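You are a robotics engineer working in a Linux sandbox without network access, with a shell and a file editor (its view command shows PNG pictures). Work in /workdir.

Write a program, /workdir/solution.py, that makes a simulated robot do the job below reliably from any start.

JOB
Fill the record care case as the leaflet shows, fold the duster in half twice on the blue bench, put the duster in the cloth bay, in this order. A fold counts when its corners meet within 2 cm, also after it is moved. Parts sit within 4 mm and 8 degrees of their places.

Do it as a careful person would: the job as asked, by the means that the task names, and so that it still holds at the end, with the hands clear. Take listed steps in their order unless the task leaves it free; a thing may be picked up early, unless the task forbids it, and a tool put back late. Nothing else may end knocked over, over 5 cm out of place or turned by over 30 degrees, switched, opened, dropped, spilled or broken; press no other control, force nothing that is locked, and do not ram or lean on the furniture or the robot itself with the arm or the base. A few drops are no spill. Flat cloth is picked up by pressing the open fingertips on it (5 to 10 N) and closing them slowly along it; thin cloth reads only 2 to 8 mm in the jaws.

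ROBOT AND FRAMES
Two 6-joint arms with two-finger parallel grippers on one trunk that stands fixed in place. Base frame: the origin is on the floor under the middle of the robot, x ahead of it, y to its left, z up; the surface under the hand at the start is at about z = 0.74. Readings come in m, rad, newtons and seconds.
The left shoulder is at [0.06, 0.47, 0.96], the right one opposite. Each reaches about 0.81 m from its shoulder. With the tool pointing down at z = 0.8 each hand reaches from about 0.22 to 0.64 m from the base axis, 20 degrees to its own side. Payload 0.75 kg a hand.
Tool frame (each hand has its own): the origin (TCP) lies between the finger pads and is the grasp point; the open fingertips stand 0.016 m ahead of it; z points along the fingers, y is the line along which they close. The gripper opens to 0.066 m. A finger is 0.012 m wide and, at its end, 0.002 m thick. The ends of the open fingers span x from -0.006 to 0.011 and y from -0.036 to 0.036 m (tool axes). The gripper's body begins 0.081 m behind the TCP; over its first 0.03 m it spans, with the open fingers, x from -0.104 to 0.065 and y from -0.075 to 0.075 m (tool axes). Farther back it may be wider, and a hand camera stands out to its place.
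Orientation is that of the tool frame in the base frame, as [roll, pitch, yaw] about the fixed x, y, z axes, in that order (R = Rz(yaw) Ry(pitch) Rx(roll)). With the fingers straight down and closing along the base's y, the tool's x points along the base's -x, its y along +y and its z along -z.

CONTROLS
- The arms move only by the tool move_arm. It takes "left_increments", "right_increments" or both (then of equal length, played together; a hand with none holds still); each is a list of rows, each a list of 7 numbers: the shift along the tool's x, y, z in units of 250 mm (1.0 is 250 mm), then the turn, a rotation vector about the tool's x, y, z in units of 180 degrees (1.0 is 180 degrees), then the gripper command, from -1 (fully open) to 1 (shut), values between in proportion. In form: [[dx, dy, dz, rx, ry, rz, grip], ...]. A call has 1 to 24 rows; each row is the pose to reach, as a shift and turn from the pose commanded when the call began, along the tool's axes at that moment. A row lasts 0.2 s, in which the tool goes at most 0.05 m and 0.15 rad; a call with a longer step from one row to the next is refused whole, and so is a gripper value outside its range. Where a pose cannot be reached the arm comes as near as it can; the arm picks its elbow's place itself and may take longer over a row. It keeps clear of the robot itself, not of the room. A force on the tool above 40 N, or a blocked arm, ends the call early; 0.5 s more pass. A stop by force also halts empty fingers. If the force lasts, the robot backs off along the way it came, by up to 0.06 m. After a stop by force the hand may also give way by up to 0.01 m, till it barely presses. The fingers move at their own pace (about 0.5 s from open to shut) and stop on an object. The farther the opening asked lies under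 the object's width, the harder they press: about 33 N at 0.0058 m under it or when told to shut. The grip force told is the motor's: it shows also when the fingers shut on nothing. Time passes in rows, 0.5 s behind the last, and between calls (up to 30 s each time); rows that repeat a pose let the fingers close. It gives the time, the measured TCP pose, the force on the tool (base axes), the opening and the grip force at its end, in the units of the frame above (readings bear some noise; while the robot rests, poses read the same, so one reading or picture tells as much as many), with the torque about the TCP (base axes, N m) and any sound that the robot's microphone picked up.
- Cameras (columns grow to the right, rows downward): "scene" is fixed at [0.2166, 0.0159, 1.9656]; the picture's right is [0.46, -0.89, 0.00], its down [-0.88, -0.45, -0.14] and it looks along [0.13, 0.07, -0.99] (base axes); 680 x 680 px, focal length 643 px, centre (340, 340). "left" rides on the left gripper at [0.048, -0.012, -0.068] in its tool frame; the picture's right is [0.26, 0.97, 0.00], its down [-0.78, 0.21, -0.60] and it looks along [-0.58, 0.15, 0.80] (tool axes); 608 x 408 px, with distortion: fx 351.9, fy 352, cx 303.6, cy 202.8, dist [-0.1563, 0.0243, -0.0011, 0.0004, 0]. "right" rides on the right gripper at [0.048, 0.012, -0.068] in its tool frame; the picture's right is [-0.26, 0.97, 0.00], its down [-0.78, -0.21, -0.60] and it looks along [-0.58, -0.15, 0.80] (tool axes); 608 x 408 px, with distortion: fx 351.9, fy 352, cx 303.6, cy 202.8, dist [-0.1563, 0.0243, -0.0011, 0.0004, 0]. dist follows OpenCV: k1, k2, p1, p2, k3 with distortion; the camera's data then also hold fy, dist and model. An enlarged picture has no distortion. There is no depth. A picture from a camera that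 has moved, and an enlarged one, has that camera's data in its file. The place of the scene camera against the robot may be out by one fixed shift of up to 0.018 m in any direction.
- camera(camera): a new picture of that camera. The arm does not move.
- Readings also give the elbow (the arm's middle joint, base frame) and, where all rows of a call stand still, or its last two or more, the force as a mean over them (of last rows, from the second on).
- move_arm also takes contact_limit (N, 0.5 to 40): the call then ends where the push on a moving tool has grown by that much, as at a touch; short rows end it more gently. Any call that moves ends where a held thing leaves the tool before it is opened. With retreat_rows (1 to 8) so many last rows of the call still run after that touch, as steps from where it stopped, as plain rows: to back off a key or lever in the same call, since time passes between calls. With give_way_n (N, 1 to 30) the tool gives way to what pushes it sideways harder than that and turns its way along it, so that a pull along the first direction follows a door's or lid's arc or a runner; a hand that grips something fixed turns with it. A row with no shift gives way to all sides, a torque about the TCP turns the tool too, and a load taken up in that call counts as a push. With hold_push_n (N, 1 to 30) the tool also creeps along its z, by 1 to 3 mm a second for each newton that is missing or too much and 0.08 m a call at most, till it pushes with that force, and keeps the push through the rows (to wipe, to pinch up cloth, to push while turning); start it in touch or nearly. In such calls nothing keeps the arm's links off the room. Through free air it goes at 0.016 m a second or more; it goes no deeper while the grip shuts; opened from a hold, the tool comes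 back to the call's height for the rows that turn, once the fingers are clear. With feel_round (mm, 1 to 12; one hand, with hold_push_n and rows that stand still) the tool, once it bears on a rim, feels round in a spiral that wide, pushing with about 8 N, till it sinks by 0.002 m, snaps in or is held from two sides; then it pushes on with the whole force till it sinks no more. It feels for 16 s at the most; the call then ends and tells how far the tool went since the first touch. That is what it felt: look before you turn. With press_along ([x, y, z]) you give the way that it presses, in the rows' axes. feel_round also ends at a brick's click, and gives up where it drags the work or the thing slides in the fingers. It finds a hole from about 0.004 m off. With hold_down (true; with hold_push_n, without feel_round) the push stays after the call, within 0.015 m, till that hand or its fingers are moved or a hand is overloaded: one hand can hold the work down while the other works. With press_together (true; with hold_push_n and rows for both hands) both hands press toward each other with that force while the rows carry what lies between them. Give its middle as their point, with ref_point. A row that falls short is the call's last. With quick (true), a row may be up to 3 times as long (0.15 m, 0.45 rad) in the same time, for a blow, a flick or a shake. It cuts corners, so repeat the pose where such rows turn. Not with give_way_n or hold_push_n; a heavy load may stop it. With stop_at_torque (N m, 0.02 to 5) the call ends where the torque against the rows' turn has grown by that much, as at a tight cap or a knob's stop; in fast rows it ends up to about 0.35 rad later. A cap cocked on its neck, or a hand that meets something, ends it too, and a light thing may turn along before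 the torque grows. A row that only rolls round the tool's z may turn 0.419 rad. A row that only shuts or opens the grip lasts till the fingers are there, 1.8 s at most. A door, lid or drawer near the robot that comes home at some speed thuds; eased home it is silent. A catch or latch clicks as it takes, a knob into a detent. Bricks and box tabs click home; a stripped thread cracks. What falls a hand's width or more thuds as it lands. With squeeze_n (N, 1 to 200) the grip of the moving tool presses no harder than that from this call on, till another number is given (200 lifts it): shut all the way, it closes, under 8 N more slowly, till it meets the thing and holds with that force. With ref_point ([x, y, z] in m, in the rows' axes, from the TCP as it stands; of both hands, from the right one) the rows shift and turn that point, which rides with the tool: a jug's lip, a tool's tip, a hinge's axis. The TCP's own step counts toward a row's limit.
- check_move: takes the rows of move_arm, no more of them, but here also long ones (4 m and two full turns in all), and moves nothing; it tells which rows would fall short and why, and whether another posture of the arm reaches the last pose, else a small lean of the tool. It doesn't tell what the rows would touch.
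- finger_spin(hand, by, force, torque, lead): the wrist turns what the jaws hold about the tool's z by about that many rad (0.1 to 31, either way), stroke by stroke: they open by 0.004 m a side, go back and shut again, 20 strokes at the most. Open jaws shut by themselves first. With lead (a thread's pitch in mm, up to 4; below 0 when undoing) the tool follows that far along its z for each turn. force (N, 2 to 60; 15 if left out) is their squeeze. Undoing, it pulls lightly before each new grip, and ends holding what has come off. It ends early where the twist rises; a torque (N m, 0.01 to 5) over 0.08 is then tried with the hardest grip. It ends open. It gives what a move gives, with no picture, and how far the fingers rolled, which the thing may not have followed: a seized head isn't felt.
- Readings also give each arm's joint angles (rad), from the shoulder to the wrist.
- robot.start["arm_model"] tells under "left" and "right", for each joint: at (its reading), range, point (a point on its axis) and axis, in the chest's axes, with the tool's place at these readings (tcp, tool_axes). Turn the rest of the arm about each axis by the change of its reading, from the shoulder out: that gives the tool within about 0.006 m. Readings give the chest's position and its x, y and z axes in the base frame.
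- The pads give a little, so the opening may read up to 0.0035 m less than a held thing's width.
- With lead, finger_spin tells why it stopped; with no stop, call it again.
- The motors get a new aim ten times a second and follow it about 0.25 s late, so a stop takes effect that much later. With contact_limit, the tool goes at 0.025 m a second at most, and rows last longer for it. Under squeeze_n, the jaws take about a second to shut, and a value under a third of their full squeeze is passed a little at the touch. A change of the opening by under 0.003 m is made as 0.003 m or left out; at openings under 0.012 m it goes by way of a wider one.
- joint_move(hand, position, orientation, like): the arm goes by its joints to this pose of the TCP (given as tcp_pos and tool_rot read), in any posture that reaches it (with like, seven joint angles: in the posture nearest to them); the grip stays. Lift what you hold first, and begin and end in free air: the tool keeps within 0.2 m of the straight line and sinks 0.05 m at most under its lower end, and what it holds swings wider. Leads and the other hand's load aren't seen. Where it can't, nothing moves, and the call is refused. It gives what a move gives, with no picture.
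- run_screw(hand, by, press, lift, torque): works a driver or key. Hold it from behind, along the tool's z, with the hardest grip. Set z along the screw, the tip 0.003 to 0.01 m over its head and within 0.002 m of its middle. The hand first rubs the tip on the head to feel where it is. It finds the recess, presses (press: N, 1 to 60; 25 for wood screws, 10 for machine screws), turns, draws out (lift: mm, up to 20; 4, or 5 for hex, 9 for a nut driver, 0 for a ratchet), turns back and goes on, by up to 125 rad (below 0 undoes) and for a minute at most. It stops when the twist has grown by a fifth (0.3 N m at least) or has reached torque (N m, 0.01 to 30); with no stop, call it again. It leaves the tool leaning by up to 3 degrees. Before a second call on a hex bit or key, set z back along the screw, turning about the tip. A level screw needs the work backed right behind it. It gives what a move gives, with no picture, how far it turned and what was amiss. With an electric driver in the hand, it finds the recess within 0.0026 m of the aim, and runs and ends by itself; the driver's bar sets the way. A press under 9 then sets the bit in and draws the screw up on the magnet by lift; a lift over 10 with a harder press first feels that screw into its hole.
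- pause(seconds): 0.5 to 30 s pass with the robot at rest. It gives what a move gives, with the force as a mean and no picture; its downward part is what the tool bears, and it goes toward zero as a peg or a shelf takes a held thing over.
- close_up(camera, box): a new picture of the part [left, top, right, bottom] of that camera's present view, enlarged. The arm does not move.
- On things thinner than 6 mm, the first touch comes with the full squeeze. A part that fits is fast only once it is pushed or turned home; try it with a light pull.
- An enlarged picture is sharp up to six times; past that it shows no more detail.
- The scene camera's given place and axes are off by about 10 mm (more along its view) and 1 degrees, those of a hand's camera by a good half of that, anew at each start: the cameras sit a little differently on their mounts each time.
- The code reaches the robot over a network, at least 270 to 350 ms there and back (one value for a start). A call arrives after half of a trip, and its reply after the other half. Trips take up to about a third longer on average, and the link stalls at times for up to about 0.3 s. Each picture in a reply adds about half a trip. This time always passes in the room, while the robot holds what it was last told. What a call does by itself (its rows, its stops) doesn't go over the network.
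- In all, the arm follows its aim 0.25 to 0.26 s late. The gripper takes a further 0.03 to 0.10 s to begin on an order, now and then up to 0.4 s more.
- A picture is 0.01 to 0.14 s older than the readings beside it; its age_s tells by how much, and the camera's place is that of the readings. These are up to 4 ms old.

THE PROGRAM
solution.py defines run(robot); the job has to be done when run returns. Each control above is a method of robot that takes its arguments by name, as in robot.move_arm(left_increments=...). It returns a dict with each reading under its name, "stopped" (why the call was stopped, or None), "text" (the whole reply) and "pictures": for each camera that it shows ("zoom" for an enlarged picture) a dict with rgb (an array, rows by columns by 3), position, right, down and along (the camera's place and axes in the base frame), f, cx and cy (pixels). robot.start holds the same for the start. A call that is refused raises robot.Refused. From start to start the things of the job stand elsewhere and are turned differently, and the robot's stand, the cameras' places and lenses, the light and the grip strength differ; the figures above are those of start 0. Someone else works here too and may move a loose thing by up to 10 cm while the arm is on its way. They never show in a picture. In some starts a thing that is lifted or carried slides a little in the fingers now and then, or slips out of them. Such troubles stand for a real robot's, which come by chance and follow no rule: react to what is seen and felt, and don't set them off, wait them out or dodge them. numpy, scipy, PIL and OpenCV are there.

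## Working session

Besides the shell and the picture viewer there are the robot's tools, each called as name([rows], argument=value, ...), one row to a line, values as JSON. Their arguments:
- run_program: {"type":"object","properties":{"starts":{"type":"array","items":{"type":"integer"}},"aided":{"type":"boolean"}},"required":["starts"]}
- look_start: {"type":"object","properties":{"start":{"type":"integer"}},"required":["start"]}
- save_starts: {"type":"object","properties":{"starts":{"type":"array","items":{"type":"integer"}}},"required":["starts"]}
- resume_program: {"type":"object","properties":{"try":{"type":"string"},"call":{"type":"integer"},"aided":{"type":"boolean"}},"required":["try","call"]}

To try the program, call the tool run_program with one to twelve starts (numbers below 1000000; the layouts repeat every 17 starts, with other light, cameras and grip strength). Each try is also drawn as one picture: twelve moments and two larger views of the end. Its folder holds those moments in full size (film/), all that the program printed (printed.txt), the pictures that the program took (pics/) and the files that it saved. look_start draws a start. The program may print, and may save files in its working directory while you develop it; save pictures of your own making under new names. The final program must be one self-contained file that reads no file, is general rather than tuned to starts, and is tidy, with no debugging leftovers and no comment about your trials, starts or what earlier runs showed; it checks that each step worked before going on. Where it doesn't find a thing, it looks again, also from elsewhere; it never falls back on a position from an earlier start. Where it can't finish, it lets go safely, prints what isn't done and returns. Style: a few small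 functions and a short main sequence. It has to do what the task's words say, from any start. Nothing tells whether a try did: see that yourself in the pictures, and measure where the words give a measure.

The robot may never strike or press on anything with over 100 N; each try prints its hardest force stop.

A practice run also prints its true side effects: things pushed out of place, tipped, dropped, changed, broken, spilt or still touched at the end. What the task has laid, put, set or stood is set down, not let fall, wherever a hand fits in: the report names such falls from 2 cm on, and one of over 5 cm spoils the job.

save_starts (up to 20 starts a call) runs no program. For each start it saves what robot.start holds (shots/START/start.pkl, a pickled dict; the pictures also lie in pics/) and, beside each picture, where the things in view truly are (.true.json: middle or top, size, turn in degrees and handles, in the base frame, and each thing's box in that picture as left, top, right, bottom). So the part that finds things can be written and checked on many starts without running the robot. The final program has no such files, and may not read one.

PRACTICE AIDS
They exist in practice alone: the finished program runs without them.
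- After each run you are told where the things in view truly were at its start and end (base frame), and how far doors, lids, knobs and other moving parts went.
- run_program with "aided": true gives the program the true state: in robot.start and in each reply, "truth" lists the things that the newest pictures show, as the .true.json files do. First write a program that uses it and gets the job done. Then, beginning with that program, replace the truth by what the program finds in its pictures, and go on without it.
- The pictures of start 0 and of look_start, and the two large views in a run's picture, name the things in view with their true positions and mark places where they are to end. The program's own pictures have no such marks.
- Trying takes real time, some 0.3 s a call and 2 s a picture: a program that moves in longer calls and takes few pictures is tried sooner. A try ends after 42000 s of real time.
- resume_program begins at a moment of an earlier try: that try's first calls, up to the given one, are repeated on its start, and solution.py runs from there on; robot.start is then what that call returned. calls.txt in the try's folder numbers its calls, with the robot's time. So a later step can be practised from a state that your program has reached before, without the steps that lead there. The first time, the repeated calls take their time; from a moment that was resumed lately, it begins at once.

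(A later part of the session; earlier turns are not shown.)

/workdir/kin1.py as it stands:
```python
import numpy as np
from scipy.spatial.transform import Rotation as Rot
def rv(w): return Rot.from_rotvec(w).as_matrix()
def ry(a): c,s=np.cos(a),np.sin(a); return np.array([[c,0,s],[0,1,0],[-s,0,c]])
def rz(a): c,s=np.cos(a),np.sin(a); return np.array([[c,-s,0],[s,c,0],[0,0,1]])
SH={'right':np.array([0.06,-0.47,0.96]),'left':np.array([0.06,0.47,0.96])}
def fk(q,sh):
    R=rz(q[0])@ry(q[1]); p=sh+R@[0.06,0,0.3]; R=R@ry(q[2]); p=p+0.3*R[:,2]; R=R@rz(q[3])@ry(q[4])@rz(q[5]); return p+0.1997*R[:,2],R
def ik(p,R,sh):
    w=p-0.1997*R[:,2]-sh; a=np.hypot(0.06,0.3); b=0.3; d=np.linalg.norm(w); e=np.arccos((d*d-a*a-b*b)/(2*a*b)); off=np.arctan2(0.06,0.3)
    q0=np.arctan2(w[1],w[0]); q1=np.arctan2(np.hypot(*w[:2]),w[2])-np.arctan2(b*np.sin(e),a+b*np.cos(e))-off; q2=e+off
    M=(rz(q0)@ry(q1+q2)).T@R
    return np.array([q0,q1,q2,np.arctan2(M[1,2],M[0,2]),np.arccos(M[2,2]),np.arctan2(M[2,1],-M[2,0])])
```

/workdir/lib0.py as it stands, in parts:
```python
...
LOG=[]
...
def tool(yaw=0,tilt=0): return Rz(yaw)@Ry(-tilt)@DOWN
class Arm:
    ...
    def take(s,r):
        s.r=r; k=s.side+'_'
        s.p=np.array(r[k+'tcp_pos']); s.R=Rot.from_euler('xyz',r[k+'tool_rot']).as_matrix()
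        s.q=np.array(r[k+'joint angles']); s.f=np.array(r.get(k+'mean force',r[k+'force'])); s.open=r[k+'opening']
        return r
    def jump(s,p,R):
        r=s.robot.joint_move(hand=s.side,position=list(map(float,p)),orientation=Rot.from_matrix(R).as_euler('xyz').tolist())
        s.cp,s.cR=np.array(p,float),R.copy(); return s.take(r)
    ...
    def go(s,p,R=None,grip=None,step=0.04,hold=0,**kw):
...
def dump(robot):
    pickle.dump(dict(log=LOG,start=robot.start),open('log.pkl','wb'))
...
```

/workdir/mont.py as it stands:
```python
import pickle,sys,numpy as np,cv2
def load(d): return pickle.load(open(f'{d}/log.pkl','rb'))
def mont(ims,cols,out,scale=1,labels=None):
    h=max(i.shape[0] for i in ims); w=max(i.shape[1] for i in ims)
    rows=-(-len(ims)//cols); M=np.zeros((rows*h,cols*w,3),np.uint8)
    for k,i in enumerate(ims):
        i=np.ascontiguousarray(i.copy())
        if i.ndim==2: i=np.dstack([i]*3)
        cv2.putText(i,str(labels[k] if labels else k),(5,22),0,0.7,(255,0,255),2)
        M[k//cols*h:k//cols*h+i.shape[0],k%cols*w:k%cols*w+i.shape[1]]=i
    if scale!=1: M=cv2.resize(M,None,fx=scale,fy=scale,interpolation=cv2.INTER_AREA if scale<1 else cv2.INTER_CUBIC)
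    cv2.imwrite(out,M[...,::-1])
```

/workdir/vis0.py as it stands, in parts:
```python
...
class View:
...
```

View /workdir/v/a.png

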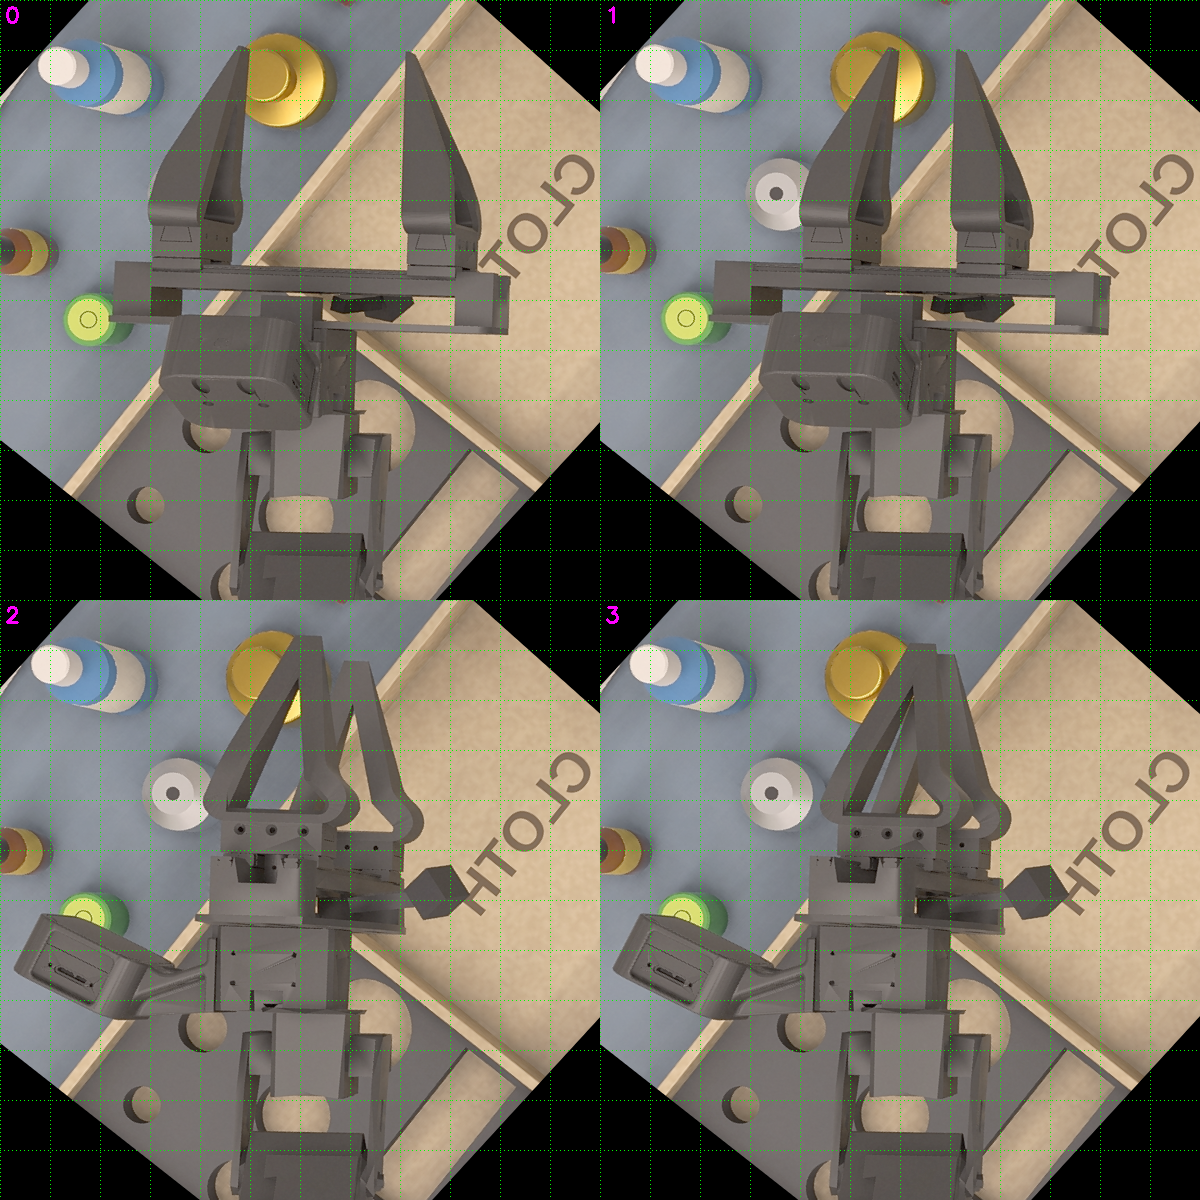

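```bash
cd /workdir; ls . runs
cat > t4.py <<'EOF'
import json,numpy as np
for st in range(17):
    T=json.load(open(f'shots/{st}/pics/000_scene.true.json'))['things']; out=[]
    for t in T[:8]:
        c=np.array(t['centre']); out.append('%s %.3f'%(t['name'][:4]+t['name'].split()[-1][:3],np.hypot(c[0]-0.06,c[1]+0.47)))
    print(st,'  '.join(out))
EOF
python3 t4.py
```

```text
.:
case0.py
e1.py
e2.py
fit1.pkl
fit2.pkl
kin0.py
kin1.py
lib0.py
mont.py
pics
runs
shots
solution.py
start0
t1.py
t2.py
t3.py
v
vis0.py

runs:
002_start1
003_start11
004_start0
005_start0
005_start3
005_start7
006_start8
0 washbot 0.704  stylbot 0.615  stylbru 0.555  recowei 0.618  singada 0.575  bubblev 0.653  recobru 0.698  sparpod 0.587
1 washbot 0.674  stylbot 0.583  stylbru 0.489  recowei 0.686  singada 0.590  bubblev 0.639  recobru 0.714  sparpod 0.531
2 washbot 0.649  stylbot 0.683  stylbru 0.535  recowei 0.729  singada 0.579  bubblev 0.644  recobru 0.697  sparpod 0.566
3 washbot 0.642  stylbot 0.596  stylbru 0.508  recowei 0.648  singada 0.568  bubblev 0.538  recobru 0.740  sparpod 0.576
4 washbot 0.671  stylbot 0.717  stylbru 0.548  recowei 0.706  singada 0.577  bubblev 0.527  recobru 0.670  sparpod 0.610
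5 washbot 0.662  stylbot 0.653  stylbru 0.508  recowei 0.638  singada 0.595  bubblev 0.599  recobru 0.738  sparpod 0.598
6 washbot 0.690  stylbot 0.685  stylbru 0.518  recowei 0.711  singada 0.600  bubblev 0.595  recobru 0.647  sparpod 0.546
7 washbot 0.646  stylbot 0.588  stylbru 0.590  recowei 0.630  singada 0.507  bubblev 0.553  recobru 0.544  sparpod 0.627
8 washbot 0.646  stylbot 0.585  stylbru 0.458  recowei 0.621  singada 0.577  bubblev 0.536  recobru 0.697  sparpod 0.579
9 washbot 0.650  stylbot 0.687  stylbru 0.578  recowei 0.713  singada 0.593  bubblev 0.525  recobru 0.734  sparpod 0.598
10 washbot 0.682  stylbot 0.589  stylbru 0.439  recowei 0.624  singada 0.650  bubblev 0.543  recobru 0.702  sparpod 0.572
11 washbot 0.648  stylbot 0.615  stylbru 0.528  recowei 0.624  singada 0.584  bubblev 0.522  recobru 0.704  sparpod 0.581
12 washbot 0.650  stylbot 0.591  stylbru 0.633  recowei 0.700  singada 0.565  bubblev 0.517  recobru 0.746  sparpod 0.596
13 washbot 0.690  stylbot 0.612  stylbru 0.482  recowei 0.642  singada 0.567  bubblev 0.517  recobru 0.704  sparpod 0.629
14 washbot 0.699  stylbot 0.586  stylbru 0.486  recowei 0.621  singada 0.600  bubblev 0.544  recobru 0.687  sparpod 0.576
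15 washbot 0.618  stylbot 0.587  stylbru 0.486  recowei 0.670  singada 0.576  bubblev 0.644  recobru 0.734  sparpod 0.576
16 washbot 0.673  stylbot 0.594  stylbru 0.551  recowei 0.702  singada 0.590  bubblev 0.541  recobru 0.731  sparpod 0.603
```

```bash
cd /workdir; cat > e3.py <<'EOF'
def run(robot):
    L,R=Arm(robot,'left'),Arm(robot,'right')
    L.jump([0.25,0.72,1.02],tool(0.6)); T=[]
    for A,sg in ((R,1),(L,-1)):
        sh=SH[A.side]
        for r,tilt,yaw in ((0.33,0,0),(0.45,0.3,0.9),(0.55,0,0.3),(0.64,0.5,0),(0.71,0.8,0)):
            az=-0.1*sg; p=sh+[r*np.cos(az),r*np.sin(az),-0.1]; Rt=tool(az+yaw*sg,tilt)
            if r==0.33: A.jump(p+[0,0,0.05],Rt)
            A.go(p,Rt); q=ik(p,Rt,sh)
            for d in ([1,1,1,1,1,1],[-1,-1,-1,-1,-1,-1],[1,1,-1,-1,1,-1],[-1,-1,1,1,-1,1],[1,1,-1,1,-1,1]):
                for k in (0.025,0.033):
                    qc=q+np.array(d)*k*[0.5,1,1,0.5,0.5,0.5]; q0=ik(A.p,A.R,sh)
                    A.go(*fk(qc,sh),step=0.015); T.append((A.side,r,q0,qc,ik(A.p,A.R,sh),A.f))
                A.take(robot.pause(seconds=0.7)); T.append((A.side,r,T[-1][4],qc,ik(A.p,A.R,sh),A.f))
        A.go([0.3,-0.6*sg,1.0],tool())
    LOG.append(T); dump(robot)
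EOF
cat kin1.py lib0.py e3.py > solution.py
```

```text
(no output)
```

run_program(starts=[1,2])

```text
start 1: the program ran to its end; ended at 236 s after 165 calls; force stops 0; side effects: none; picture: runs/007_start1/film.png
truly, at the start (base frame, m): wash bottle middle [0.651, -0.145, 0.788], turned -109.0 degrees; stylus fluid bottle middle [0.596, -0.24, 0.771], turned -86.0 degrees; stylus brush middle [0.539, -0.373, 0.761], turned -102.0 degrees; record weight middle [0.619, -0.073, 0.762], turned -94.0 degrees; single adapter middle [0.542, -0.129, 0.754], turned -108.0 degrees; bubble level middle [0.643, -0.209, 0.753], turned -93.0 degrees; record brush middle [0.581, 0.018, 0.755], turned -45.0 degrees; spare stylus pod middle [0.547, -0.258, 0.756], turned -78.0 degrees; duster middle [0.47, 0.271, 0.742], its own corners [[0.301, 0.39, 0.741], [0.341, 0.115, 0.741], [0.637, 0.146, 0.741], [0.594, 0.438, 0.741]], 98% lying open; blue bench top [0.625, 0.1, 0.74], turned -90.0 degrees; cloth bay top [0.4, -0.071, 0.746], turned -90.0 degrees
truly, at the end (base frame, m): wash bottle middle [0.651, -0.145, 0.788], turned -109.0 degrees; stylus fluid bottle middle [0.596, -0.24, 0.771], turned -86.0 degrees; stylus brush middle [0.539, -0.373, 0.761], turned -102.0 degrees; record weight middle [0.619, -0.073, 0.762], turned -94.0 degrees; single adapter middle [0.542, -0.129, 0.754], turned -108.0 degrees; bubble level middle [0.643, -0.209, 0.753], turned -93.0 degrees; record brush middle [0.581, 0.018, 0.755], turned -45.0 degrees; spare stylus pod middle [0.547, -0.258, 0.756], turned -78.0 degrees; duster middle [0.47, 0.271, 0.742], its own corners [[0.301, 0.39, 0.741], [0.341, 0.115, 0.741], [0.637, 0.146, 0.741], [0.594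, 0.438, 0.741]], 98% lying open; blue bench top [0.625, 0.1, 0.74], turned -90.0 degrees; cloth bay top [0.4, -0.071, 0.746], turned -90.0 degrees

start 2: the program ran to its end; ended at 238 s after 165 calls; force stops 0; side effects: none; picture: runs/007_start2/film.png
truly, at the start (base frame, m): wash bottle middle [0.595, -0.103, 0.788], turned -98.0 degrees; stylus fluid bottle middle [0.651, -0.128, 0.771], turned -69.0 degrees; stylus brush middle [0.581, -0.349, 0.761], turned -61.0 degrees; record weight middle [0.64, -0.028, 0.762], turned -97.0 degrees; single adapter middle [0.561, -0.18, 0.754], turned -74.0 degrees; bubble level middle [0.638, -0.187, 0.753], turned -108.0 degrees; record brush middle [0.568, 0.007, 0.755], turned -88.0 degrees; spare stylus pod middle [0.586, -0.261, 0.756], turned -70.0 degrees; duster middle [0.47, 0.271, 0.742], its own corners [[0.301, 0.39, 0.741], [0.341, 0.115, 0.741], [0.637, 0.146, 0.741], [0.594, 0.438, 0.741]], 98% lying open; blue bench top [0.625, 0.1, 0.74], turned -90.0 degrees; cloth bay top [0.4, -0.071, 0.746], turned -90.0 degrees; record care case middle [0.4, -0.155, 0.755], turned -90.0 degrees
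truly, at the end (base frame, m): wash bottle middle [0.595, -0.103, 0.788], turned -98.0 degrees; stylus fluid bottle middle [0.651, -0.128, 0.771], turned -69.0 degrees; stylus brush middle [0.581, -0.349, 0.761], turned -61.0 degrees; record weight middle [0.64, -0.028, 0.762], turned -97.0 degrees; single adapter middle [0.561, -0.18, 0.754], turned -74.0 degrees; bubble level middle [0.638, -0.187, 0.753], turned -108.0 degrees; record brush middle [0.568, 0.007, 0.755], turned -88.0 degrees; spare stylus pod middle [0.586, -0.261, 0.756], turned -70.0 degrees; duster middle [0.47, 0.271, 0.742], its own corners [[0.301, 0.39, 0.741], [0.341, 0.115, 0.741], [0.637, 0.146, 0.741], [0.594, 0.438, 0.741]], 98% lying open; blue bench top [0.625, 0.1, 0.74], turned -90.0 degrees; cloth bay top [0.4, -0.071, 0.746], turned -90.0 degrees
```

```bash
cd /workdir; cat > t5.py <<'EOF'
from mont import *; from kin1 import *; import glob
np.set_printoptions(precision=1,suppress=True,linewidth=200)
for d in sorted(glob.glob('runs/007*')):
    T=load(d)['log'][-1]
    for side in ('right','left'):
        for r in sorted(set(t[1] for t in T)):
            S=[t for t in T if t[0]==side and t[1]==r]
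            D=np.array([[1,1,1,1,1,1],[-1,-1,-1,-1,-1,-1],[1,1,-1,-1,1,-1],[-1,-1,1,1,-1,1],[1,1,-1,1,-1,1]])
            E=np.array([(t[3]-t[4])*1000 for t in S]).reshape(5,3,6)
            hi=np.array([E[D[:,j]>0,1,j].mean() for j in range(6)]); lo=np.array([E[D[:,j]<0,1,j].mean() for j in range(6)])
            sd=np.array([np.r_[E[D[:,j]>0,1,j]-hi[j],E[D[:,j]<0,1,j]-lo[j]].std() for j in range(6)])
            print(d[-2:],side[0],r,'mid',(hi+lo)/2,'half',(hi-lo)/2,'sd',sd,'creep',((E[:,1]-E[:,2])*D).mean(0),'big-small',((E[:,0]-E[:,1])*D).mean(0))
EOF
python3 t5.py
```

```text
t1 r 0.33 mid [  1.6 -17.1  -2.8  -0.4  -2.2   2.5] half [ 2.6 17.3  7.   2.7  5.7  1.1] sd [2.1 1.4 1.7 2.4 1.3 2.7] creep [ 0.2  0.7  1.7  0.5  0.2 -0.3] big-small [ 1.7  0.5 -1.5 -2.3 -1.1 -1.9]
t1 r 0.45 mid [  0.5 -22.7  -4.    1.8  -1.1   1.1] half [ 2.9 21.   5.4  0.8  6.3  5. ] sd [1.7 0.6 4.1 1.3 1.5 0.9] creep [ 0.8  1.3  1.6 -0.7  0.7  1. ] big-small [ 0.7  0.9 -1.4  0.5 -2.5 -2.7]
t1 r 0.55 mid [ -0.4 -29.1  -2.8  -1.2  -5.    2.2] half [ 3.  23.3  5.2  1.3  4.4  3.1] sd [1.1 3.5 7.1 0.9 5.2 1.6] creep [0.6 1.6 1.  0.3 0.7 0.3] big-small [ 0.7 -0.7  3.8  0.4 -1.8 -0.2]
t1 r 0.64 mid [ -0.5 -31.   -3.9  -1.2  -4.   -0.3] half [ 2.8 25.9  5.4  1.3  3.5  2.9] sd [1.5 3.9 8.7 3.  5.7 2.1] creep [0.4 1.6 0.7 0.6 0.7 0.3] big-small [-0.  -0.  -2.8  2.8  0.8 -3.8]
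t1 r 0.71 mid [  0.  -35.9   2.   -1.4  -9.2   0.6] half [ 1.8 24.4  3.9  4.7  1.9 -2.4] sd [1.2 1.8 2.5 5.3 2.3 4.4] creep [ 0.3  1.2  2.4  4.7 -0.2 -4.1] big-small [-0.   0.6  1.4 -0.1  1.1  0.4]
t1 l 0.33 mid [ -0.4 -17.2  -6.3   0.1   2.5   0. ] half [ 3.4 16.9  4.6  1.7  3.5  2.6] sd [1.  2.1 0.9 1.6 2.9 1.9] creep [ 0.4  1.   1.2 -0.   0.8  0.3] big-small [-0.2 -1.2 -0.1 -0.2 -2.1 -2.4]
t1 l 0.45 mid [ -0.6 -22.7  -5.8  -1.2   0.   -0.2] half [ 2.5 21.5  6.1  4.8  3.8  0.5] sd [2.7 3.4 5.4 2.1 2.3 4.5] creep [0.5 1.3 1.7 0.1 1.5 0.5] big-small [-1.   0.9 -1.5 -1.9  0.4  0.5]
t1 l 0.55 mid [  0.2 -26.   -8.5  -0.9   0.   -0.2] half [ 0.9 25.4  6.7  1.9  5.7  3. ] sd [1.5 2.3 3.2 2.6 1.5 1.5] creep [ 0.3  1.6  0.7  1.6  1.7 -0.2] big-small [ 1.2 -0.3 -1.2 -0.2  0.1 -1.3]
t1 l 0.64 mid [  1.3 -28.4  -8.1  -1.2   0.6   4.1] half [ 2.4 24.7  5.9  1.1  5.8  1.6] sd [0.9 3.3 4.6 4.1 3.1 2.9] creep [ 0.6  1.   1.   0.5  0.9 -0.4] big-small [-0.3  0.4  0.6 -0.8  2.6  1.1]
t1 l 0.71 mid [  0.5 -36.5   1.8  -1.7  -8.5   4. ] half [ 2.  25.8  3.7 -0.1  1.7  3.5] sd [0.8 2.3 2.3 0.9 1.1 3.3] creep [ 0.6  0.9  2.4 -0.5  1.2  1.4] big-small [ 0.9 -0.7  3.4  0.2  0.2 -1.3]
t2 r 0.33 mid [  0.2 -17.8  -3.3   1.2  -1.2   1.2] half [ 1.3 15.6  6.9  0.4  4.   1.7] sd [1.3 2.6 3.8 1.2 3.3 4.8] creep [0.7 1.1 1.7 0.  0.6 0.4] big-small [ 2.2  2.7  0.2 -0.6  0.6  0.3]
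t2 r 0.45 mid [  1.  -22.4  -3.3   2.2  -3.8   0. ] half [ 3.1 21.3  4.8  1.8  5.   0.8] sd [1.8 1.4 4.3 3.2 2.8 4.4] creep [ 1.2  1.   1.5 -0.8 -0.3  2.6] big-small [-0.3  1.2 -0.  -2.3 -1.4  2.4]
t2 r 0.55 mid [  0.  -29.3  -5.1   0.4  -1.3  -0.6] half [ 2.8 23.4 11.   1.9  3.4  2.7] sd [1.6 3.2 3.8 1.9 2.6 2. ] creep [ 0.4  1.8  0.7  0.   0.9 -0.1] big-small [ 1.3  2.3  0.4  0.5 -1.3 -0.1]
t2 r 0.64 mid [ -0.5 -33.3   1.1  -0.9  -8.2  -1.7] half [ 3.8 25.   6.7 -0.3  1.7  3.5] sd [0.8 2.5 4.6 2.3 3.7 2.3] creep [ 0.3  1.6  1.3  1.   1.  -0.6] big-small [ 0.4 -1.1 -1.   1.4  0.4 -4.9]
t2 r 0.71 mid [ -0.7 -33.1  -1.7  -2.   -6.4   1.6] half [ 3.2 22.6  9.   3.  -0.7 -0.6] sd [1.  3.7 7.6 3.8 4.8 4.7] creep [ 0.7  0.7  0.4 -0.5 -1.2  1.3] big-small [-0.2  0.  -2.1 -1.5 -0.4  1.3]
t2 l 0.33 mid [ -3.3 -14.8  -6.8   1.6   0.6  -4.2] half [ 4.4 15.5  6.6  2.7  5.4  2.2] sd [2.  1.5 2.8 1.8 1.  2.8] creep [0.6 1.7 2.  0.3 1.1 0.4] big-small [ 0.9  2.5 -1.  -2.  -2.   1. ]
t2 l 0.45 mid [  1.  -23.   -2.7  -4.5  -2.9   4.8] half [ 2.6 20.6  5.4  1.2  5.1  4.2] sd [2.1 2.4 4.1 1.3 1.  2.3] creep [ 0.7  1.7  0.9  0.3  0.9 -0.1] big-small [ 0.1  0.6 -1.   1.3 -0.4 -3.8]
t2 l 0.55 mid [ -1.1 -30.2  -4.2  -0.5  -0.5   0.9] half [ 3.3 23.5  2.6  3.   5.2  2.4] sd [1.1 4.  3.8 2.  1.5 1.6] creep [0.7 2.  3.1 0.3 0.9 0.4] big-small [-0.5  0.9  3.7 -1.4 -5.7 -0.9]
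t2 l 0.64 mid [ -1.5 -30.4  -7.6   2.3   0.4  -3.8] half [ 3.  20.8  0.1  1.9  1.8  1. ] sd [0.4 2.7 3.2 1.7 1.6 2. ] creep [ 0.4  1.   0.5 -0.1  0.6  0.3] big-small [ 0.6 -0.8 -1.  -1.4 -0.6  0.7]
t2 l 0.71 mid [  0.5 -34.8  -1.4   0.8  -8.   -1.3] half [ 3.7 23.7  8.6 -2.1  0.8  6.1] sd [1.8 6.2 9.7 6.1 4.  6.7] creep [1.2 1.5 0.3 1.  0.8 0.3] big-small [-0.7 -1.1  3.8  2.  -3.3 -3.1]
```

```bash
cd /workdir; cat > t6.py <<'EOF'
from mont import *; from kin1 import *; import glob
np.set_printoptions(precision=1,suppress=True,linewidth=200)
sh=SH['right']
def jac(q):
    p,R=fk(q,sh); Jm=[]
    for e in np.eye(6):
        p2,R2=fk(q+1e-6*e,sh); Jm.append(np.r_[p2-p,Rot.from_matrix(R2@R.T).as_rotvec()]/1e-6)
    return np.array(Jm).T
for st in (0,3):
  for l in load(f'runs/005_start{st}')['log'][6:]:
    qc=ik(l['cp'],l['cR'],sh); qm=ik(l['p'],l['R'],sh); r=l['r']
    tau=jac(qm).T@np.r_[r['right_force'],r['right_moment']]
    print(st,(qc-qm)*1000,np.round(-tau*100).astype(int),(l['q'][[0,1,3,4,5,6]]-qm)*1000)
EOF
python3 t6.py | head -24; python3 -c "
from mont import *
np.set_printoptions(precision=1,suppress=True,linewidth=200)
T=load('runs/007_start1')['log'][-1]
for t in T[45:60]: print((t[3]-T[45][3])*1000,(t[4]-T[45][3])*1000,(t[3]-t[4])*1000,t[5])
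"
```

```text
0 [  0.    0.5   4.  -15.8  -6.1  10.9] [ 31  74 104   1 -27  -8] [  0.3   1.4  -1.8  14.1   1.1 -14.6]
0 [ -4.8  -1.4 -13.6   5.3   3.3 -10.5] [ -38  -70 -342  -25 -151    1] [-0.4  2.2 -2.1  1.7  0.9 -2.8]
0 [ -5.  -29.3  -1.8  -0.8   4.4  -1.5] [-32 -69 124  -8 134   1] [-2.   1.1 -1.3  1.6  1.5 -1.5]
0 [  1.6  -0.  -13.7  -4.3   7.5   3.6] [  85  -45 -327  -38 -156   -6] [-0.5  0.1 -2.6  2.7  0.3 -4.3]
0 [ -4.3 -27.7   4.9   0.3  -1.3  -6.9] [-29 -34 297  -9 201   0] [ 0.1  2.2 -1.3  1.5  1.4 -3.7]
0 [  1.6 -11.3  -3.2  -3.5  -2.6   8.2] [-34  24 289  -8 151   6] [-1.3  1.2 -2.1  1.9  1.6 -3.1]
0 [  0.8  -4.5 -12.8  -0.1   5.5   1.9] [ -31  -81 -379   -1 -206    3] [ 0.2  2.5 -2.5  0.1  0.8 -0.8]
0 [ -9.2 -22.5   0.1  12.1  -4.  -17.2] [-19  38 362 -18 181   1] [ 0.6 -0.1 -0.6 -1.7  0.8  2.5]
0 [ 3.1 -0.3  5.   0.9 -7.6  4.4] [ 63 125 152   6  43   1] [-1.6  0.7 -0.4  4.   3.1 -6.2]
0 [ -2.5 -11.3   1.1   7.5  -1.4 -13.1] [ 12   1 238 -43 139   1] [ 1.1  1.2 -2.9 -3.   0.4  1.4]
0 [  4.7   9.1 -15.8  -4.8 -11.2   4.4] [  60  -67 -307   10 -144   -7] [ 1.1  1.9 -2.8 -4.3  2.3  3.3]
0 [  0.6  -0.7 -14.9  -5.6   4.6   0.7] [  19  -86 -371  -15 -184   -4] [ 0.4  1.3 -2.7 -1.   2.4 -0.8]
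0 [  1.6  -1.3 -17.7  -3.6   3.    1.5] [  25  -76 -320  -45 -187    2] [ 0.2  3.1 -4.4 -0.2  1.2  1. ]
0 [ -2.6 -28.6  -2.4   3.1   7.7  -8.8] [ -7  -1 337  13 247   2] [-0.1  1.1 -1.1 -1.7  1.  -2. ]
0 [  2.7 -23.8  -0.3   0.7  -1.4   2.6] [-35  18 269  -5 145   9] [ 0.9  2.3 -2.1  0.5  1.8 -1.5]
0 [ -1.6  -2.6 -18.4  -4.5   2.4   6.7] [  32  -89 -365   -8 -214   -8] [-0.1  1.6 -4.  -0.1  1.9 -0.4]
0 [  5.7 -27.7  -0.8   1.    3.2   4. ] [ 21 -22 262  25 203   2] [-0.5  2.4 -3.9  1.   2.3 -0.4]
0 [ 2.8 -1.9 -9.3  1.6  5.4 -4.4] [ 113    1 -178  -31  -89   -4] [-0.5  0.  -1.9  0.4 -1.5 -3. ]
0 [ -1.9  -0.5  -8.8   9.1  -1.8 -11.2] [ -54  -44 -290    3 -123    3] [-1.1  1.3 -1.7  2.7  1.6 -4.1]
0 [  6.5 -19.4 -19.2  -0.1   8.1   2.8] [  15 -180 -170  -11    8   -3] [-0.9  1.4 -0.9  0.2  1.4 -1.4]
0 [ -2.1  -3.7 -18.    0.9  10.1  -0. ] [ -39  -83 -357   12 -172    0] [ 0.9  2.3 -1.7 -1.8  1.4 -1.3]
0 [ -3.4 -17.   -3.2  -0.4  10.8   2.1] [ 14  52 285 -42 167   7] [ 0.5  1.6 -1.5 -0.   0.8  0.2]
0 [  1.4  -1.3 -12.4   2.9  -0.5  -4.5] [  39  -60 -322    9 -158   -3] [-0.7  1.7 -1.7  1.   2.2 -2.1]
0 [  3.7 -24.3   4.2  -9.6  -5.5  10.1] [ -6  -4 297  17 124  -3] [ 0.9  0.5 -1.  -0.2  0.9 -1.3]
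[0. 0. 0. 0. 0. 0.] [-0.2  0.  12.6 -6.8  0.7  2.5] [  0.2  -0.  -12.6   6.8  -0.7  -2.5] [ 3.6 -0.9  3.5]
[4. 8. 8. 4. 4. 4.] [ 1.6  8.8 19.2  3.3 -1.8  2.6] [  2.4  -0.8 -11.2   0.7   5.8   1.4] [-5.9  0.   1.6]
[4. 8. 8. 4. 4. 4.] [ 3.1 11.  17.1  2.1  4.   5.9] [ 0.9 -3.  -9.1  1.9  0.  -1.9] [-6.5  0.1  2. ]
[-25. -50. -50. -25. -25. -25.] [-21.4   6.2 -39.9 -19.8 -17.9 -23.4] [ -3.6 -56.2 -10.1  -5.2  -7.1  -1.6] [ 2.4  0.8 -5.7]
[-29. -58. -58. -29. -29. -29.] [-26.   -5.8 -44.1 -21.9 -22.8 -27.4] [ -3.  -52.2 -13.9  -7.1  -6.2  -1.6] [ 2.1 -0.3 -5. ]
[-29. -58. -58. -29. -29. -29.] [-25.7  -7.3 -45.1 -24.2 -23.4 -26.3] [ -3.3 -50.7 -12.9  -4.8  -5.6  -2.7] [ 2.4  0.  -5.1]
[  0.   0. -50. -25.   0. -25.] [ -0.2   6.8 -44.9 -29.6   0.3 -20.9] [ 0.2 -6.8 -5.1  4.6 -0.3 -4.1] [-9.6  1.   1.8]
[  4.   8. -58. -29.   4. -29.] [  4.2  16.8 -54.5 -31.   10.8 -24.2] [-0.2 -8.8 -3.5  2.  -6.8 -4.8] [-17.7   0.3   1.9]
[  4.   8. -58. -29.   4. -29.] [  4.5  18.9 -57.2 -31.2  11.4 -23.9] [ -0.5 -10.9  -0.8   2.2  -7.4  -5.1] [-16.4   0.9   1.2]
[-25. -50.   0.   0. -25.   0.] [-17.6  10.7 -12.7  -8.9 -10.6   1.6] [ -7.4 -60.7  12.7   8.9 -14.4  -1.6] [19.2 -1.7 -3.3]
[-29. -58.   8.   4. -29.   4.] [-25.4   3.7  -6.2   3.5 -14.4   3.5] [ -3.6 -61.7  14.2   0.5 -14.6   0.5] [16.  -1.4 -4.6]
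[-29. -58.   8.   4. -29.   4.] [-26.1   3.1  -6.9   4.  -13.1   2.5] [ -2.9 -61.1  14.9   0.  -15.9   1.5] [15.1 -1.5 -4. ]
[  0.   0. -50.   0. -25.   0.] [ -1.7  11.5 -48.3  -2.9 -20.    6.4] [  1.7 -11.5  -1.7   2.9  -5.   -6.4] [-17.3   1.2   1.4]
[  4.   8. -58.   4. -29.   4.] [ -0.6  13.7 -47.3   4.9 -27.2  -1.9] [  4.6  -5.7 -10.7  -0.9  -1.8   5.9] [-9.6  0.5  2.5]
[  4.   8. -58.   4. -29.   4.] [ -0.6  15.2 -50.    6.4 -25.2  -1.2] [ 4.6 -7.2 -8.  -2.4 -3.8  5.2] [-8.8  0.4  2.7]
```

```bash
cd /workdir; cat > e4.py <<'EOF'
def run(robot):
    L,R=Arm(robot,'left'),Arm(robot,'right')
    R.jump([0.42,-0.27,0.95],tool(0.5)); R.go([0.42,-0.27,0.85],hold=3)
    T=[]
    def rec(tag): T.append((tag,R.cp.copy(),R.cR.copy(),R.p.copy(),R.R.copy(),R.q.copy(),R.f.copy(),R.r['right_moment']))
    R.go(R.cp+[-0.002,-0.001,0.005],hold=3); rec('s')
    for i in range(8): R.go(R.cp,hold=4); rec('zero')
    for i in range(10): R.go(R.cp+[0,0,0.0001*(-1)**i],hold=5); rec('tiny')
    R.go(R.cp+[0,0,-0.02],hold=3); rec('d')
    for i in range(16): R.go(R.cp+[0,0,-0.0005]); rec('half')
    for i in range(10): R.go(R.cp+[0,0,-0.002]); rec('two')
    LOG.append(T)
    dump(robot)
EOF
cat kin1.py lib0.py e4.py > solution.py
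```

```text
(no output)
```

run_program(starts=[4])

```text
start 4: the program ran to its end; ended at 69 s after 48 calls; force stops 0; side effects: none; picture: runs/008_start4/film.png
truly, at the start (base frame, m): wash bottle middle [0.652, -0.155, 0.788], turned -71.0 degrees; stylus fluid bottle middle [0.707, -0.162, 0.771], turned -68.0 degrees; stylus brush middle [0.587, -0.321, 0.761], turned -76.0 degrees; record weight middle [0.635, -0.061, 0.762], turned -55.0 degrees; single adapter middle [0.554, -0.172, 0.754], turned -95.0 degrees; bubble level middle [0.549, -0.273, 0.753], turned -105.0 degrees; record brush middle [0.542, -0.004, 0.755], turned -98.0 degrees; spare stylus pod middle [0.631, -0.255, 0.756], turned -56.0 degrees; duster middle [0.47, 0.271, 0.742], its own corners [[0.301, 0.39, 0.741], [0.341, 0.115, 0.741], [0.637, 0.146, 0.741], [0.594, 0.439, 0.741]], 98% lying open; blue bench top [0.625, 0.1, 0.74], turned -90.0 degrees; cloth bay top [0.4, -0.071, 0.746], turned -90.0 degrees; record care case middle [0.4, -0.155, 0.755], turned -90.0 degrees
truly, at the end (base frame, m): wash bottle middle [0.652, -0.155, 0.788], turned -71.0 degrees; stylus fluid bottle middle [0.707, -0.162, 0.771], turned -68.0 degrees; stylus brush middle [0.587, -0.321, 0.761], turned -76.0 degrees; record weight middle [0.635, -0.061, 0.762], turned -55.0 degrees; single adapter middle [0.554, -0.172, 0.754], turned -95.0 degrees; bubble level middle [0.549, -0.273, 0.753], turned -105.0 degrees; record brush middle [0.542, -0.004, 0.755], turned -98.0 degrees; spare stylus pod middle [0.631, -0.255, 0.756], turned -56.0 degrees; duster middle [0.47, 0.271, 0.742], its own corners [[0.301, 0.39, 0.741], [0.341, 0.115, 0.741], [0.637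, 0.146, 0.741], [0.594, 0.439, 0.741]], 98% lying open; blue bench top [0.625, 0.1, 0.74], turned -90.0 degrees; cloth bay top [0.4, -0.071, 0.746], turned -90.0 degrees; record care case middle [0.4, -0.155, 0.755], turned -90.0 degrees
```

```bash
cd /workdir; python3 -c "
from mont import *; from kin1 import *
np.set_printoptions(precision=1,suppress=True,linewidth=170)
T=load('runs/008_start4')['log'][-1]
for tag,cp,cR,p,R,q,f,t in T:
    qc=ik(cp,cR,SH['right']); qm=ik(p,R,SH['right'])
    print(tag,(cp-T[0][1])[2].round(4),(p-T[0][1])*1000,(qc-qm)*1000,f)
"
```

```text
s 0.0 [-1.6  0.2 -5.1] [ -2.  -11.8  -1.1  -0.8   1.9   1. ] [4.2 2.5 0.7]
zero 0.0 [-2.   0.  -5.3] [ -3.1 -12.   -1.5   1.8   0.6  -1.5] [3.9 2.1 0.2]
zero 0.0 [-2.4 -0.2 -5.4] [ -3.2 -11.6  -2.7   1.8   0.3  -1.6] [3.2 1.7 0.1]
zero 0.0 [-2.6 -0.4 -5.6] [ -3.  -11.2  -4.1   1.8   1.3  -1.4] [2.4 1.4 0. ]
zero 0.0 [-2.9 -0.5 -5.8] [ -3.1 -11.8  -4.    1.8  -0.2  -1.5] [2.1 1.1 0. ]
zero 0.0 [-3.2 -0.8 -5.8] [ -2.8 -10.7  -5.8   1.8   0.5  -1.2] [ 1.7  0.9 -0.5]
zero 0.0 [-3.4 -0.9 -5.9] [ -2.8 -10.8  -6.    1.8  -0.2  -1.2] [ 1.4  0.7 -0.4]
zero 0.0 [-3.5 -1.  -5.9] [ -2.8 -10.5  -6.6   1.8   0.1  -1.1] [ 1.2  0.7 -0.2]
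zero 0.0 [-3.6 -1.1 -6. ] [ -2.7 -10.3  -7.3   1.8   0.6  -1. ] [ 0.9  0.5 -0.3]
tiny 0.0001 [-3.7 -1.2 -6. ] [ -2.6 -10.1  -8.    1.8   1.1  -1. ] [ 0.7  0.4 -0.3]
tiny 0.0 [-3.8 -1.3 -6.3] [ -2.5 -11.2  -7.    1.7  -0.8  -0.8] [1.1 0.8 0.4]
tiny 0.0001 [-3.9 -1.3 -6.4] [ -2.6 -11.3  -7.6   1.7  -0.1  -1. ] [0.9 0.6 0.4]
tiny 0.0 [-3.8 -1.4 -6.4] [ -2.3 -11.3  -7.3   1.8  -0.4  -0.6] [-2.1 -0.9 -0.1]
tiny 0.0001 [-3.6 -1.3 -6.3] [ -2.2 -11.9  -6.3   1.8  -0.8  -0.6] [-1.8 -0.8  0.2]
tiny 0.0 [-3.5 -1.3 -6.3] [ -2.1 -10.8  -7.6   1.8   1.5  -0.5] [-1.7 -1.   0.3]
tiny 0.0001 [-3.5 -1.3 -6.2] [ -2.1 -10.8  -7.6   1.8   1.5  -0.5] [-1.6 -0.6  0.4]
tiny 0.0 [-3.3 -1.3 -6.2] [ -1.9 -11.1  -6.8   1.8   0.9  -0.3] [-2.4 -1.4  0.8]
tiny 0.0001 [-3.3 -1.3 -6.3] [ -1.9 -11.5  -7.    1.8   1.4  -0.3] [0.9 0.8 1.3]
tiny 0.0 [-3.2 -1.1 -6.5] [ -2.2 -12.2  -6.2   1.8   1.4  -0.6] [-2.6 -1.4  0.9]
d -0.02 [ -0.8   0.2 -20.3] [-2.1 -1.6  1.5  1.9 -4.9 -0.7] [2.6 1.2 3.8]
half -0.0205 [ -1.3  -0.1 -21.1] [-2.1 -1.8  0.5  1.9 -5.7 -0.6] [0.8 0.3 3.1]
half -0.021 [ -1.2  -0.1 -21.6] [-2.  -0.9 -0.9  1.9 -3.2 -0.6] [1.9 2.  3.6]
half -0.0215 [ -1.4   0.  -22.2] [-2.4 -1.9  0.2  1.9 -5.4 -1. ] [1.3 1.1 4.1]
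half -0.022 [ -1.4  -0.3 -23.8] [-1.8 -4.7  0.5  1.9 -4.8 -0.3] [-1.2  0.3  3.2]
half -0.0225 [ -1.3  -0.4 -24.3] [-1.4 -4.8  0.7  1.9 -4.9 -0. ] [ 0.1 -0.7  4.3]
half -0.023 [ -1.6  -0.3 -24.6] [-2.  -3.9 -0.1  1.9 -5.  -0.6] [-0.7 -1.   2.9]
half -0.0235 [ -1.5  -0.3 -24.9] [-1.9 -3.7  0.5  1.9 -5.8 -1.4] [-0.2 -1.2  4.6]
half -0.024 [ -1.2  -0.1 -26.2] [-2.  -5.2 -0.3  1.9 -1.5 -0.6] [-0.8 -0.3  2.7]
half -0.0245 [ -0.7   0.2 -26.6] [-2.  -5.5  0.6  2.  -0.1 -0.6] [1.4 1.3 4.4]
half -0.025 [ -1.    0.  -26.8] [-1.9 -3.9 -0.8  2.  -0.3 -2.5] [1.2 1.3 4.5]
half -0.0255 [ -1.1  -0.1 -27.4] [-1.9 -3.8 -1.5  2.   0.2 -2.5] [0.8 0.6 3.5]
half -0.026 [ -1.3  -0.2 -27.7] [-1.9 -3.9 -0.5  1.9 -2.6 -2.5] [0.5 1.1 3.8]
half -0.0265 [ -1.5  -0.3 -27.9] [-1.9 -2.7 -1.3  2.  -3.  -0.5] [0.8 0.4 4. ]
half -0.027 [ -1.2  -0.2 -28.6] [-1.8 -2.9 -1.8  2.  -0.3 -0.4] [1.1 1.7 3.5]
half -0.0275 [ -1.1  -0.1 -29.5] [-1.9 -4.  -1.5  2.   0.5 -0.5] [1.4 1.1 3.6]
half -0.028 [ -1.   -0.3 -30.2] [-1.3 -4.4 -1.7  2.   1.1  0.1] [ 1.6 -0.1  3.4]
two -0.03 [ -1.1   0.1 -31.6] [-2.3 -3.5 -0.7  2.  -0.8 -0.9] [1.1 1.  4.6]
two -0.032 [ -1.    0.1 -33.7] [-2.2 -3.9 -0.4  2.  -0.7 -0.8] [2.3 0.4 4.3]
two -0.034 [ -0.9   0.  -35.4] [-1.8 -3.4  0.   2.  -1.6 -0.5] [0.9 0.9 3.5]
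two -0.036 [ -0.7   0.3 -37. ] [-2.2 -3.4  1.8  2.  -3.3 -0.9] [0.9 0.7 3.1]
two -0.038 [ -0.5   0.1 -39.3] [-1.6 -4.3  1.9  2.  -2.7 -0.3] [-0.6  0.8  3.9]
two -0.04 [ -0.5   0.1 -41.3] [-1.6 -4.3  2.   2.  -2.7 -0.3] [1.6 1.6 3.9]
two -0.042 [ -0.8   0.3 -43.4] [-2.3 -5.1  3.   2.  -4.9 -1. ] [1.6 0.3 4. ]
two -0.044 [ -0.4   0.1 -44.8] [-1.5 -3.5  2.7  2.  -4.2 -0.2] [2.7 1.4 3.8]
two -0.046 [ -1.   -0.1 -46.5] [-1.7 -1.3  0.1  2.1 -3.8 -0.5] [1.6 1.  3.6]
two -0.048 [ -1.1  -0.3 -49. ] [-1.4 -0.9 -2.8  2.1  0.7 -0.2] [2.5 1.5 4.2]
```

```bash
cd /workdir
cat > t7.py <<'EOF'
from mont import *; from kin1 import *; from scipy.optimize import least_squares
np.set_printoptions(precision=3,suppress=True,linewidth=200)
rows=[(l['q'][[0,1,3,4,5,6]],l['p'],l['R']) for st in (0,3,7) for l in load(f'runs/005_start{st}')['log'][6:]]
def res(x):
    out=[]
    for q,P,RR in rows:
        R=rz(q[0])@ry(q[1]); p=x[:3]+R@[x[3],0,x[4]]; R=R@ry(q[2]); p=p+x[5]*R[:,2]; R=R@rz(q[3])@ry(q[4])@rz(q[5]); p=p+R@x[6:9]
        out.append(np.r_[(p-P)*1000,Rot.from_matrix(R.T@RR).as_rotvec()*200])
    return np.ravel(out)
s=least_squares(res,[0.06,-0.47,0.96,0.06,0.3,0.3,0,0,0.1997]); print(s.x*1000,s.fun.reshape(-1,6).std(0),s.fun.reshape(-1,6).mean(0))
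for st in (0,3,7):
    D=load(f'runs/005_start{st}')['start']
    for side in ('left','right'):
        from vis0 import View
        v=View(D['pictures'][side]); R=Rot.from_euler('xyz',D[side+'_tool_rot']).as_matrix()
        print(side,R.T@(v.c-D[side+'_tcp_pos'])*1000,(R.T@v.R)[:,2],v.f,v.rgb.shape)
for i in range(17):
    D=pickle.load(open(f'shots/{i}/start.pkl','rb')); v=View(D['pictures']['right']); print(v.f,v.dist,v.rgb.shape,end=' | ')
EOF
python3 t7.py
```

```text
[  59.902 -469.95   960.139   59.53   299.821  300.025   -0.16    -0.079  199.686] [0.262 0.235 0.237 0.199 0.176 0.245] [ 0.    -0.    -0.     0.012 -0.177  0.148]
left [ 47.666 -13.079 -67.697] [-0.576  0.153  0.803] [351.9 352. ] (408, 608, 3)
right [ 47.716  12.645 -67.06 ] [-0.576 -0.152  0.804] [351.9 352. ] (408, 608, 3)
left [ 47.554 -12.457 -67.805] [-0.576  0.153  0.803] [351.9 352. ] (408, 608, 3)
right [ 47.28   12.535 -66.74 ] [-0.577 -0.151  0.802] [351.9 352. ] (408, 608, 3)
left [ 47.851 -12.327 -67.427] [-0.577  0.152  0.803] [351.9 352. ] (408, 608, 3)
right [ 47.454  12.73  -66.522] [-0.577 -0.152  0.802] [351.9 352. ] (408, 608, 3)
[351.9 352. ] [-0.156  0.024 -0.001  0.     0.   ] (408, 608, 3) | [351.9 352. ] [-0.156  0.024 -0.001  0.     0.   ] (408, 608, 3) | [351.9 352. ] [-0.156  0.024 -0.001  0.     0.   ] (408, 608, 3) | [351.9 352. ] [-0.156  0.024 -0.001  0.     0.   ] (408, 608, 3) | [351.9 352. ] [-0.156  0.024 -0.001  0.     0.   ] (408, 608, 3) | [351.9 352. ] [-0.156  0.024 -0.001  0.     0.   ] (408, 608, 3) | [351.9 352. ] [-0.156  0.024 -0.001  0.     0.   ] (408, 608, 3) | [351.9 352. ] [-0.156  0.024 -0.001  0.     0.   ] (408, 608, 3) | [351.9 352. ] [-0.156  0.024 -0.001  0.     0.   ] (408, 608, 3) | [351.9 352. ] [-0.156  0.024 -0.001  0.     0.   ] (408,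 608, 3) | [351.9 352. ] [-0.156  0.024 -0.001  0.     0.   ] (408, 608, 3) | [351.9 352. ] [-0.156  0.024 -0.001  0.     0.   ] (408, 608, 3) | [351.9 352. ] [-0.156  0.024 -0.001  0.     0.   ] (408, 608, 3) | [351.9 352. ] [-0.156  0.024 -0.001  0.     0.   ] (408, 608, 3) | [351.9 352. ] [-0.156  0.024 -0.001  0.     0.   ] (408, 608, 3) | [351.9 352. ] [-0.156  0.024 -0.001  0.     0.   ] (408, 608, 3) | [351.9 352. ] [-0.156  0.024 -0.001  0.     0.   ] (408, 608, 3) | 
```

```bash
cd /workdir; python3 -c "
from mont import *; from vis0 import *
np.set_printoptions(precision=2,suppress=True,linewidth=200)
for st in (0,3,7):
    L=load(f'runs/005_start{st}')['log'][6:]
    M=np.array([l['R'].T@(View(l['pic']).c-l['p'])*1000 for l in L]); print(M.mean(0),M.std(0)); 
    W=Rot.from_matrix([l['R'].T@View(l['pic']).R for l in L]); print(W.mean().as_rotvec()*1000,(W*W.mean().inv()).as_rotvec().std(0)*1000)
print(M[:10]); print([l['open'] for l in L[:10]])
for st in range(6):
  for side in ('left','right'):
    D=pickle.load(open(f'shots/{st}/start.pkl','rb'));v=View(D['pictures'][side]); R=Rot.from_euler('xyz',D[side+'_tool_rot']).as_matrix()
    print(side,R.T@(v.c-D[side+'_tcp_pos'])*1000,Rot.from_matrix(R.T@v.R).as_rotvec()*1000)
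"
```

```text
[ 47.78  12.81 -67.01] [0.25 0.18 0.15]
[-447.82 -580.69 1760.23] [1.02 0.72 0.57]
[ 47.53  12.64 -66.95] [0.33 0.22 0.17]
[-448.88 -582.02 1759.55] [0.56 0.66 0.91]
[ 47.53  12.69 -66.8 ] [0.36 0.25 0.21]
[-447.63 -582.53 1759.5 ] [0.96 0.68 1.82]
[[ 48.16  12.49 -66.82]
 [ 47.43  12.76 -66.71]
 [ 46.7   12.57 -66.87]
 [ 47.85  12.59 -66.84]
 [ 47.38  12.11 -66.72]
 [ 47.77  12.45 -66.85]
 [ 47.01  12.75 -66.92]
 [ 47.46  12.43 -66.51]
 [ 47.62  12.53 -66.59]
 [ 48.01  12.55 -66.79]]
[0.0114, 0.066, 0.066, 0.066, 0.0581, 0.066, 0.066, 0.066, 0.0099, 0.0656]
left [ 47.67 -13.08 -67.7 ] [-543.41 -417.27 1265.3 ]
right [ 47.72  12.64 -67.06] [-447.81 -580.22 1759.89]
left [ 47.25 -12.29 -67.58] [-543.02 -417.65 1263.56]
right [ 47.2   11.97 -67.  ] [-447.61 -583.31 1759.05]
left [ 48.17 -12.48 -67.51] [-544.06 -417.92 1263.67]
right [ 47.37  12.61 -66.38] [-449.3  -581.98 1758.22]
left [ 47.55 -12.46 -67.8 ] [-543.79 -417.45 1264.59]
right [ 47.28  12.53 -66.74] [-450.1  -581.08 1759.35]
left [ 47.59 -12.29 -67.58] [-544.25 -419.34 1262.54]
right [ 47.04  12.57 -66.6 ] [-448.21 -583.92 1756.74]
left [ 47.23 -12.61 -67.9 ] [-542.56 -418.   1265.08]
right [ 47.9   12.43 -66.42] [-448.07 -582.14 1759.89]
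```

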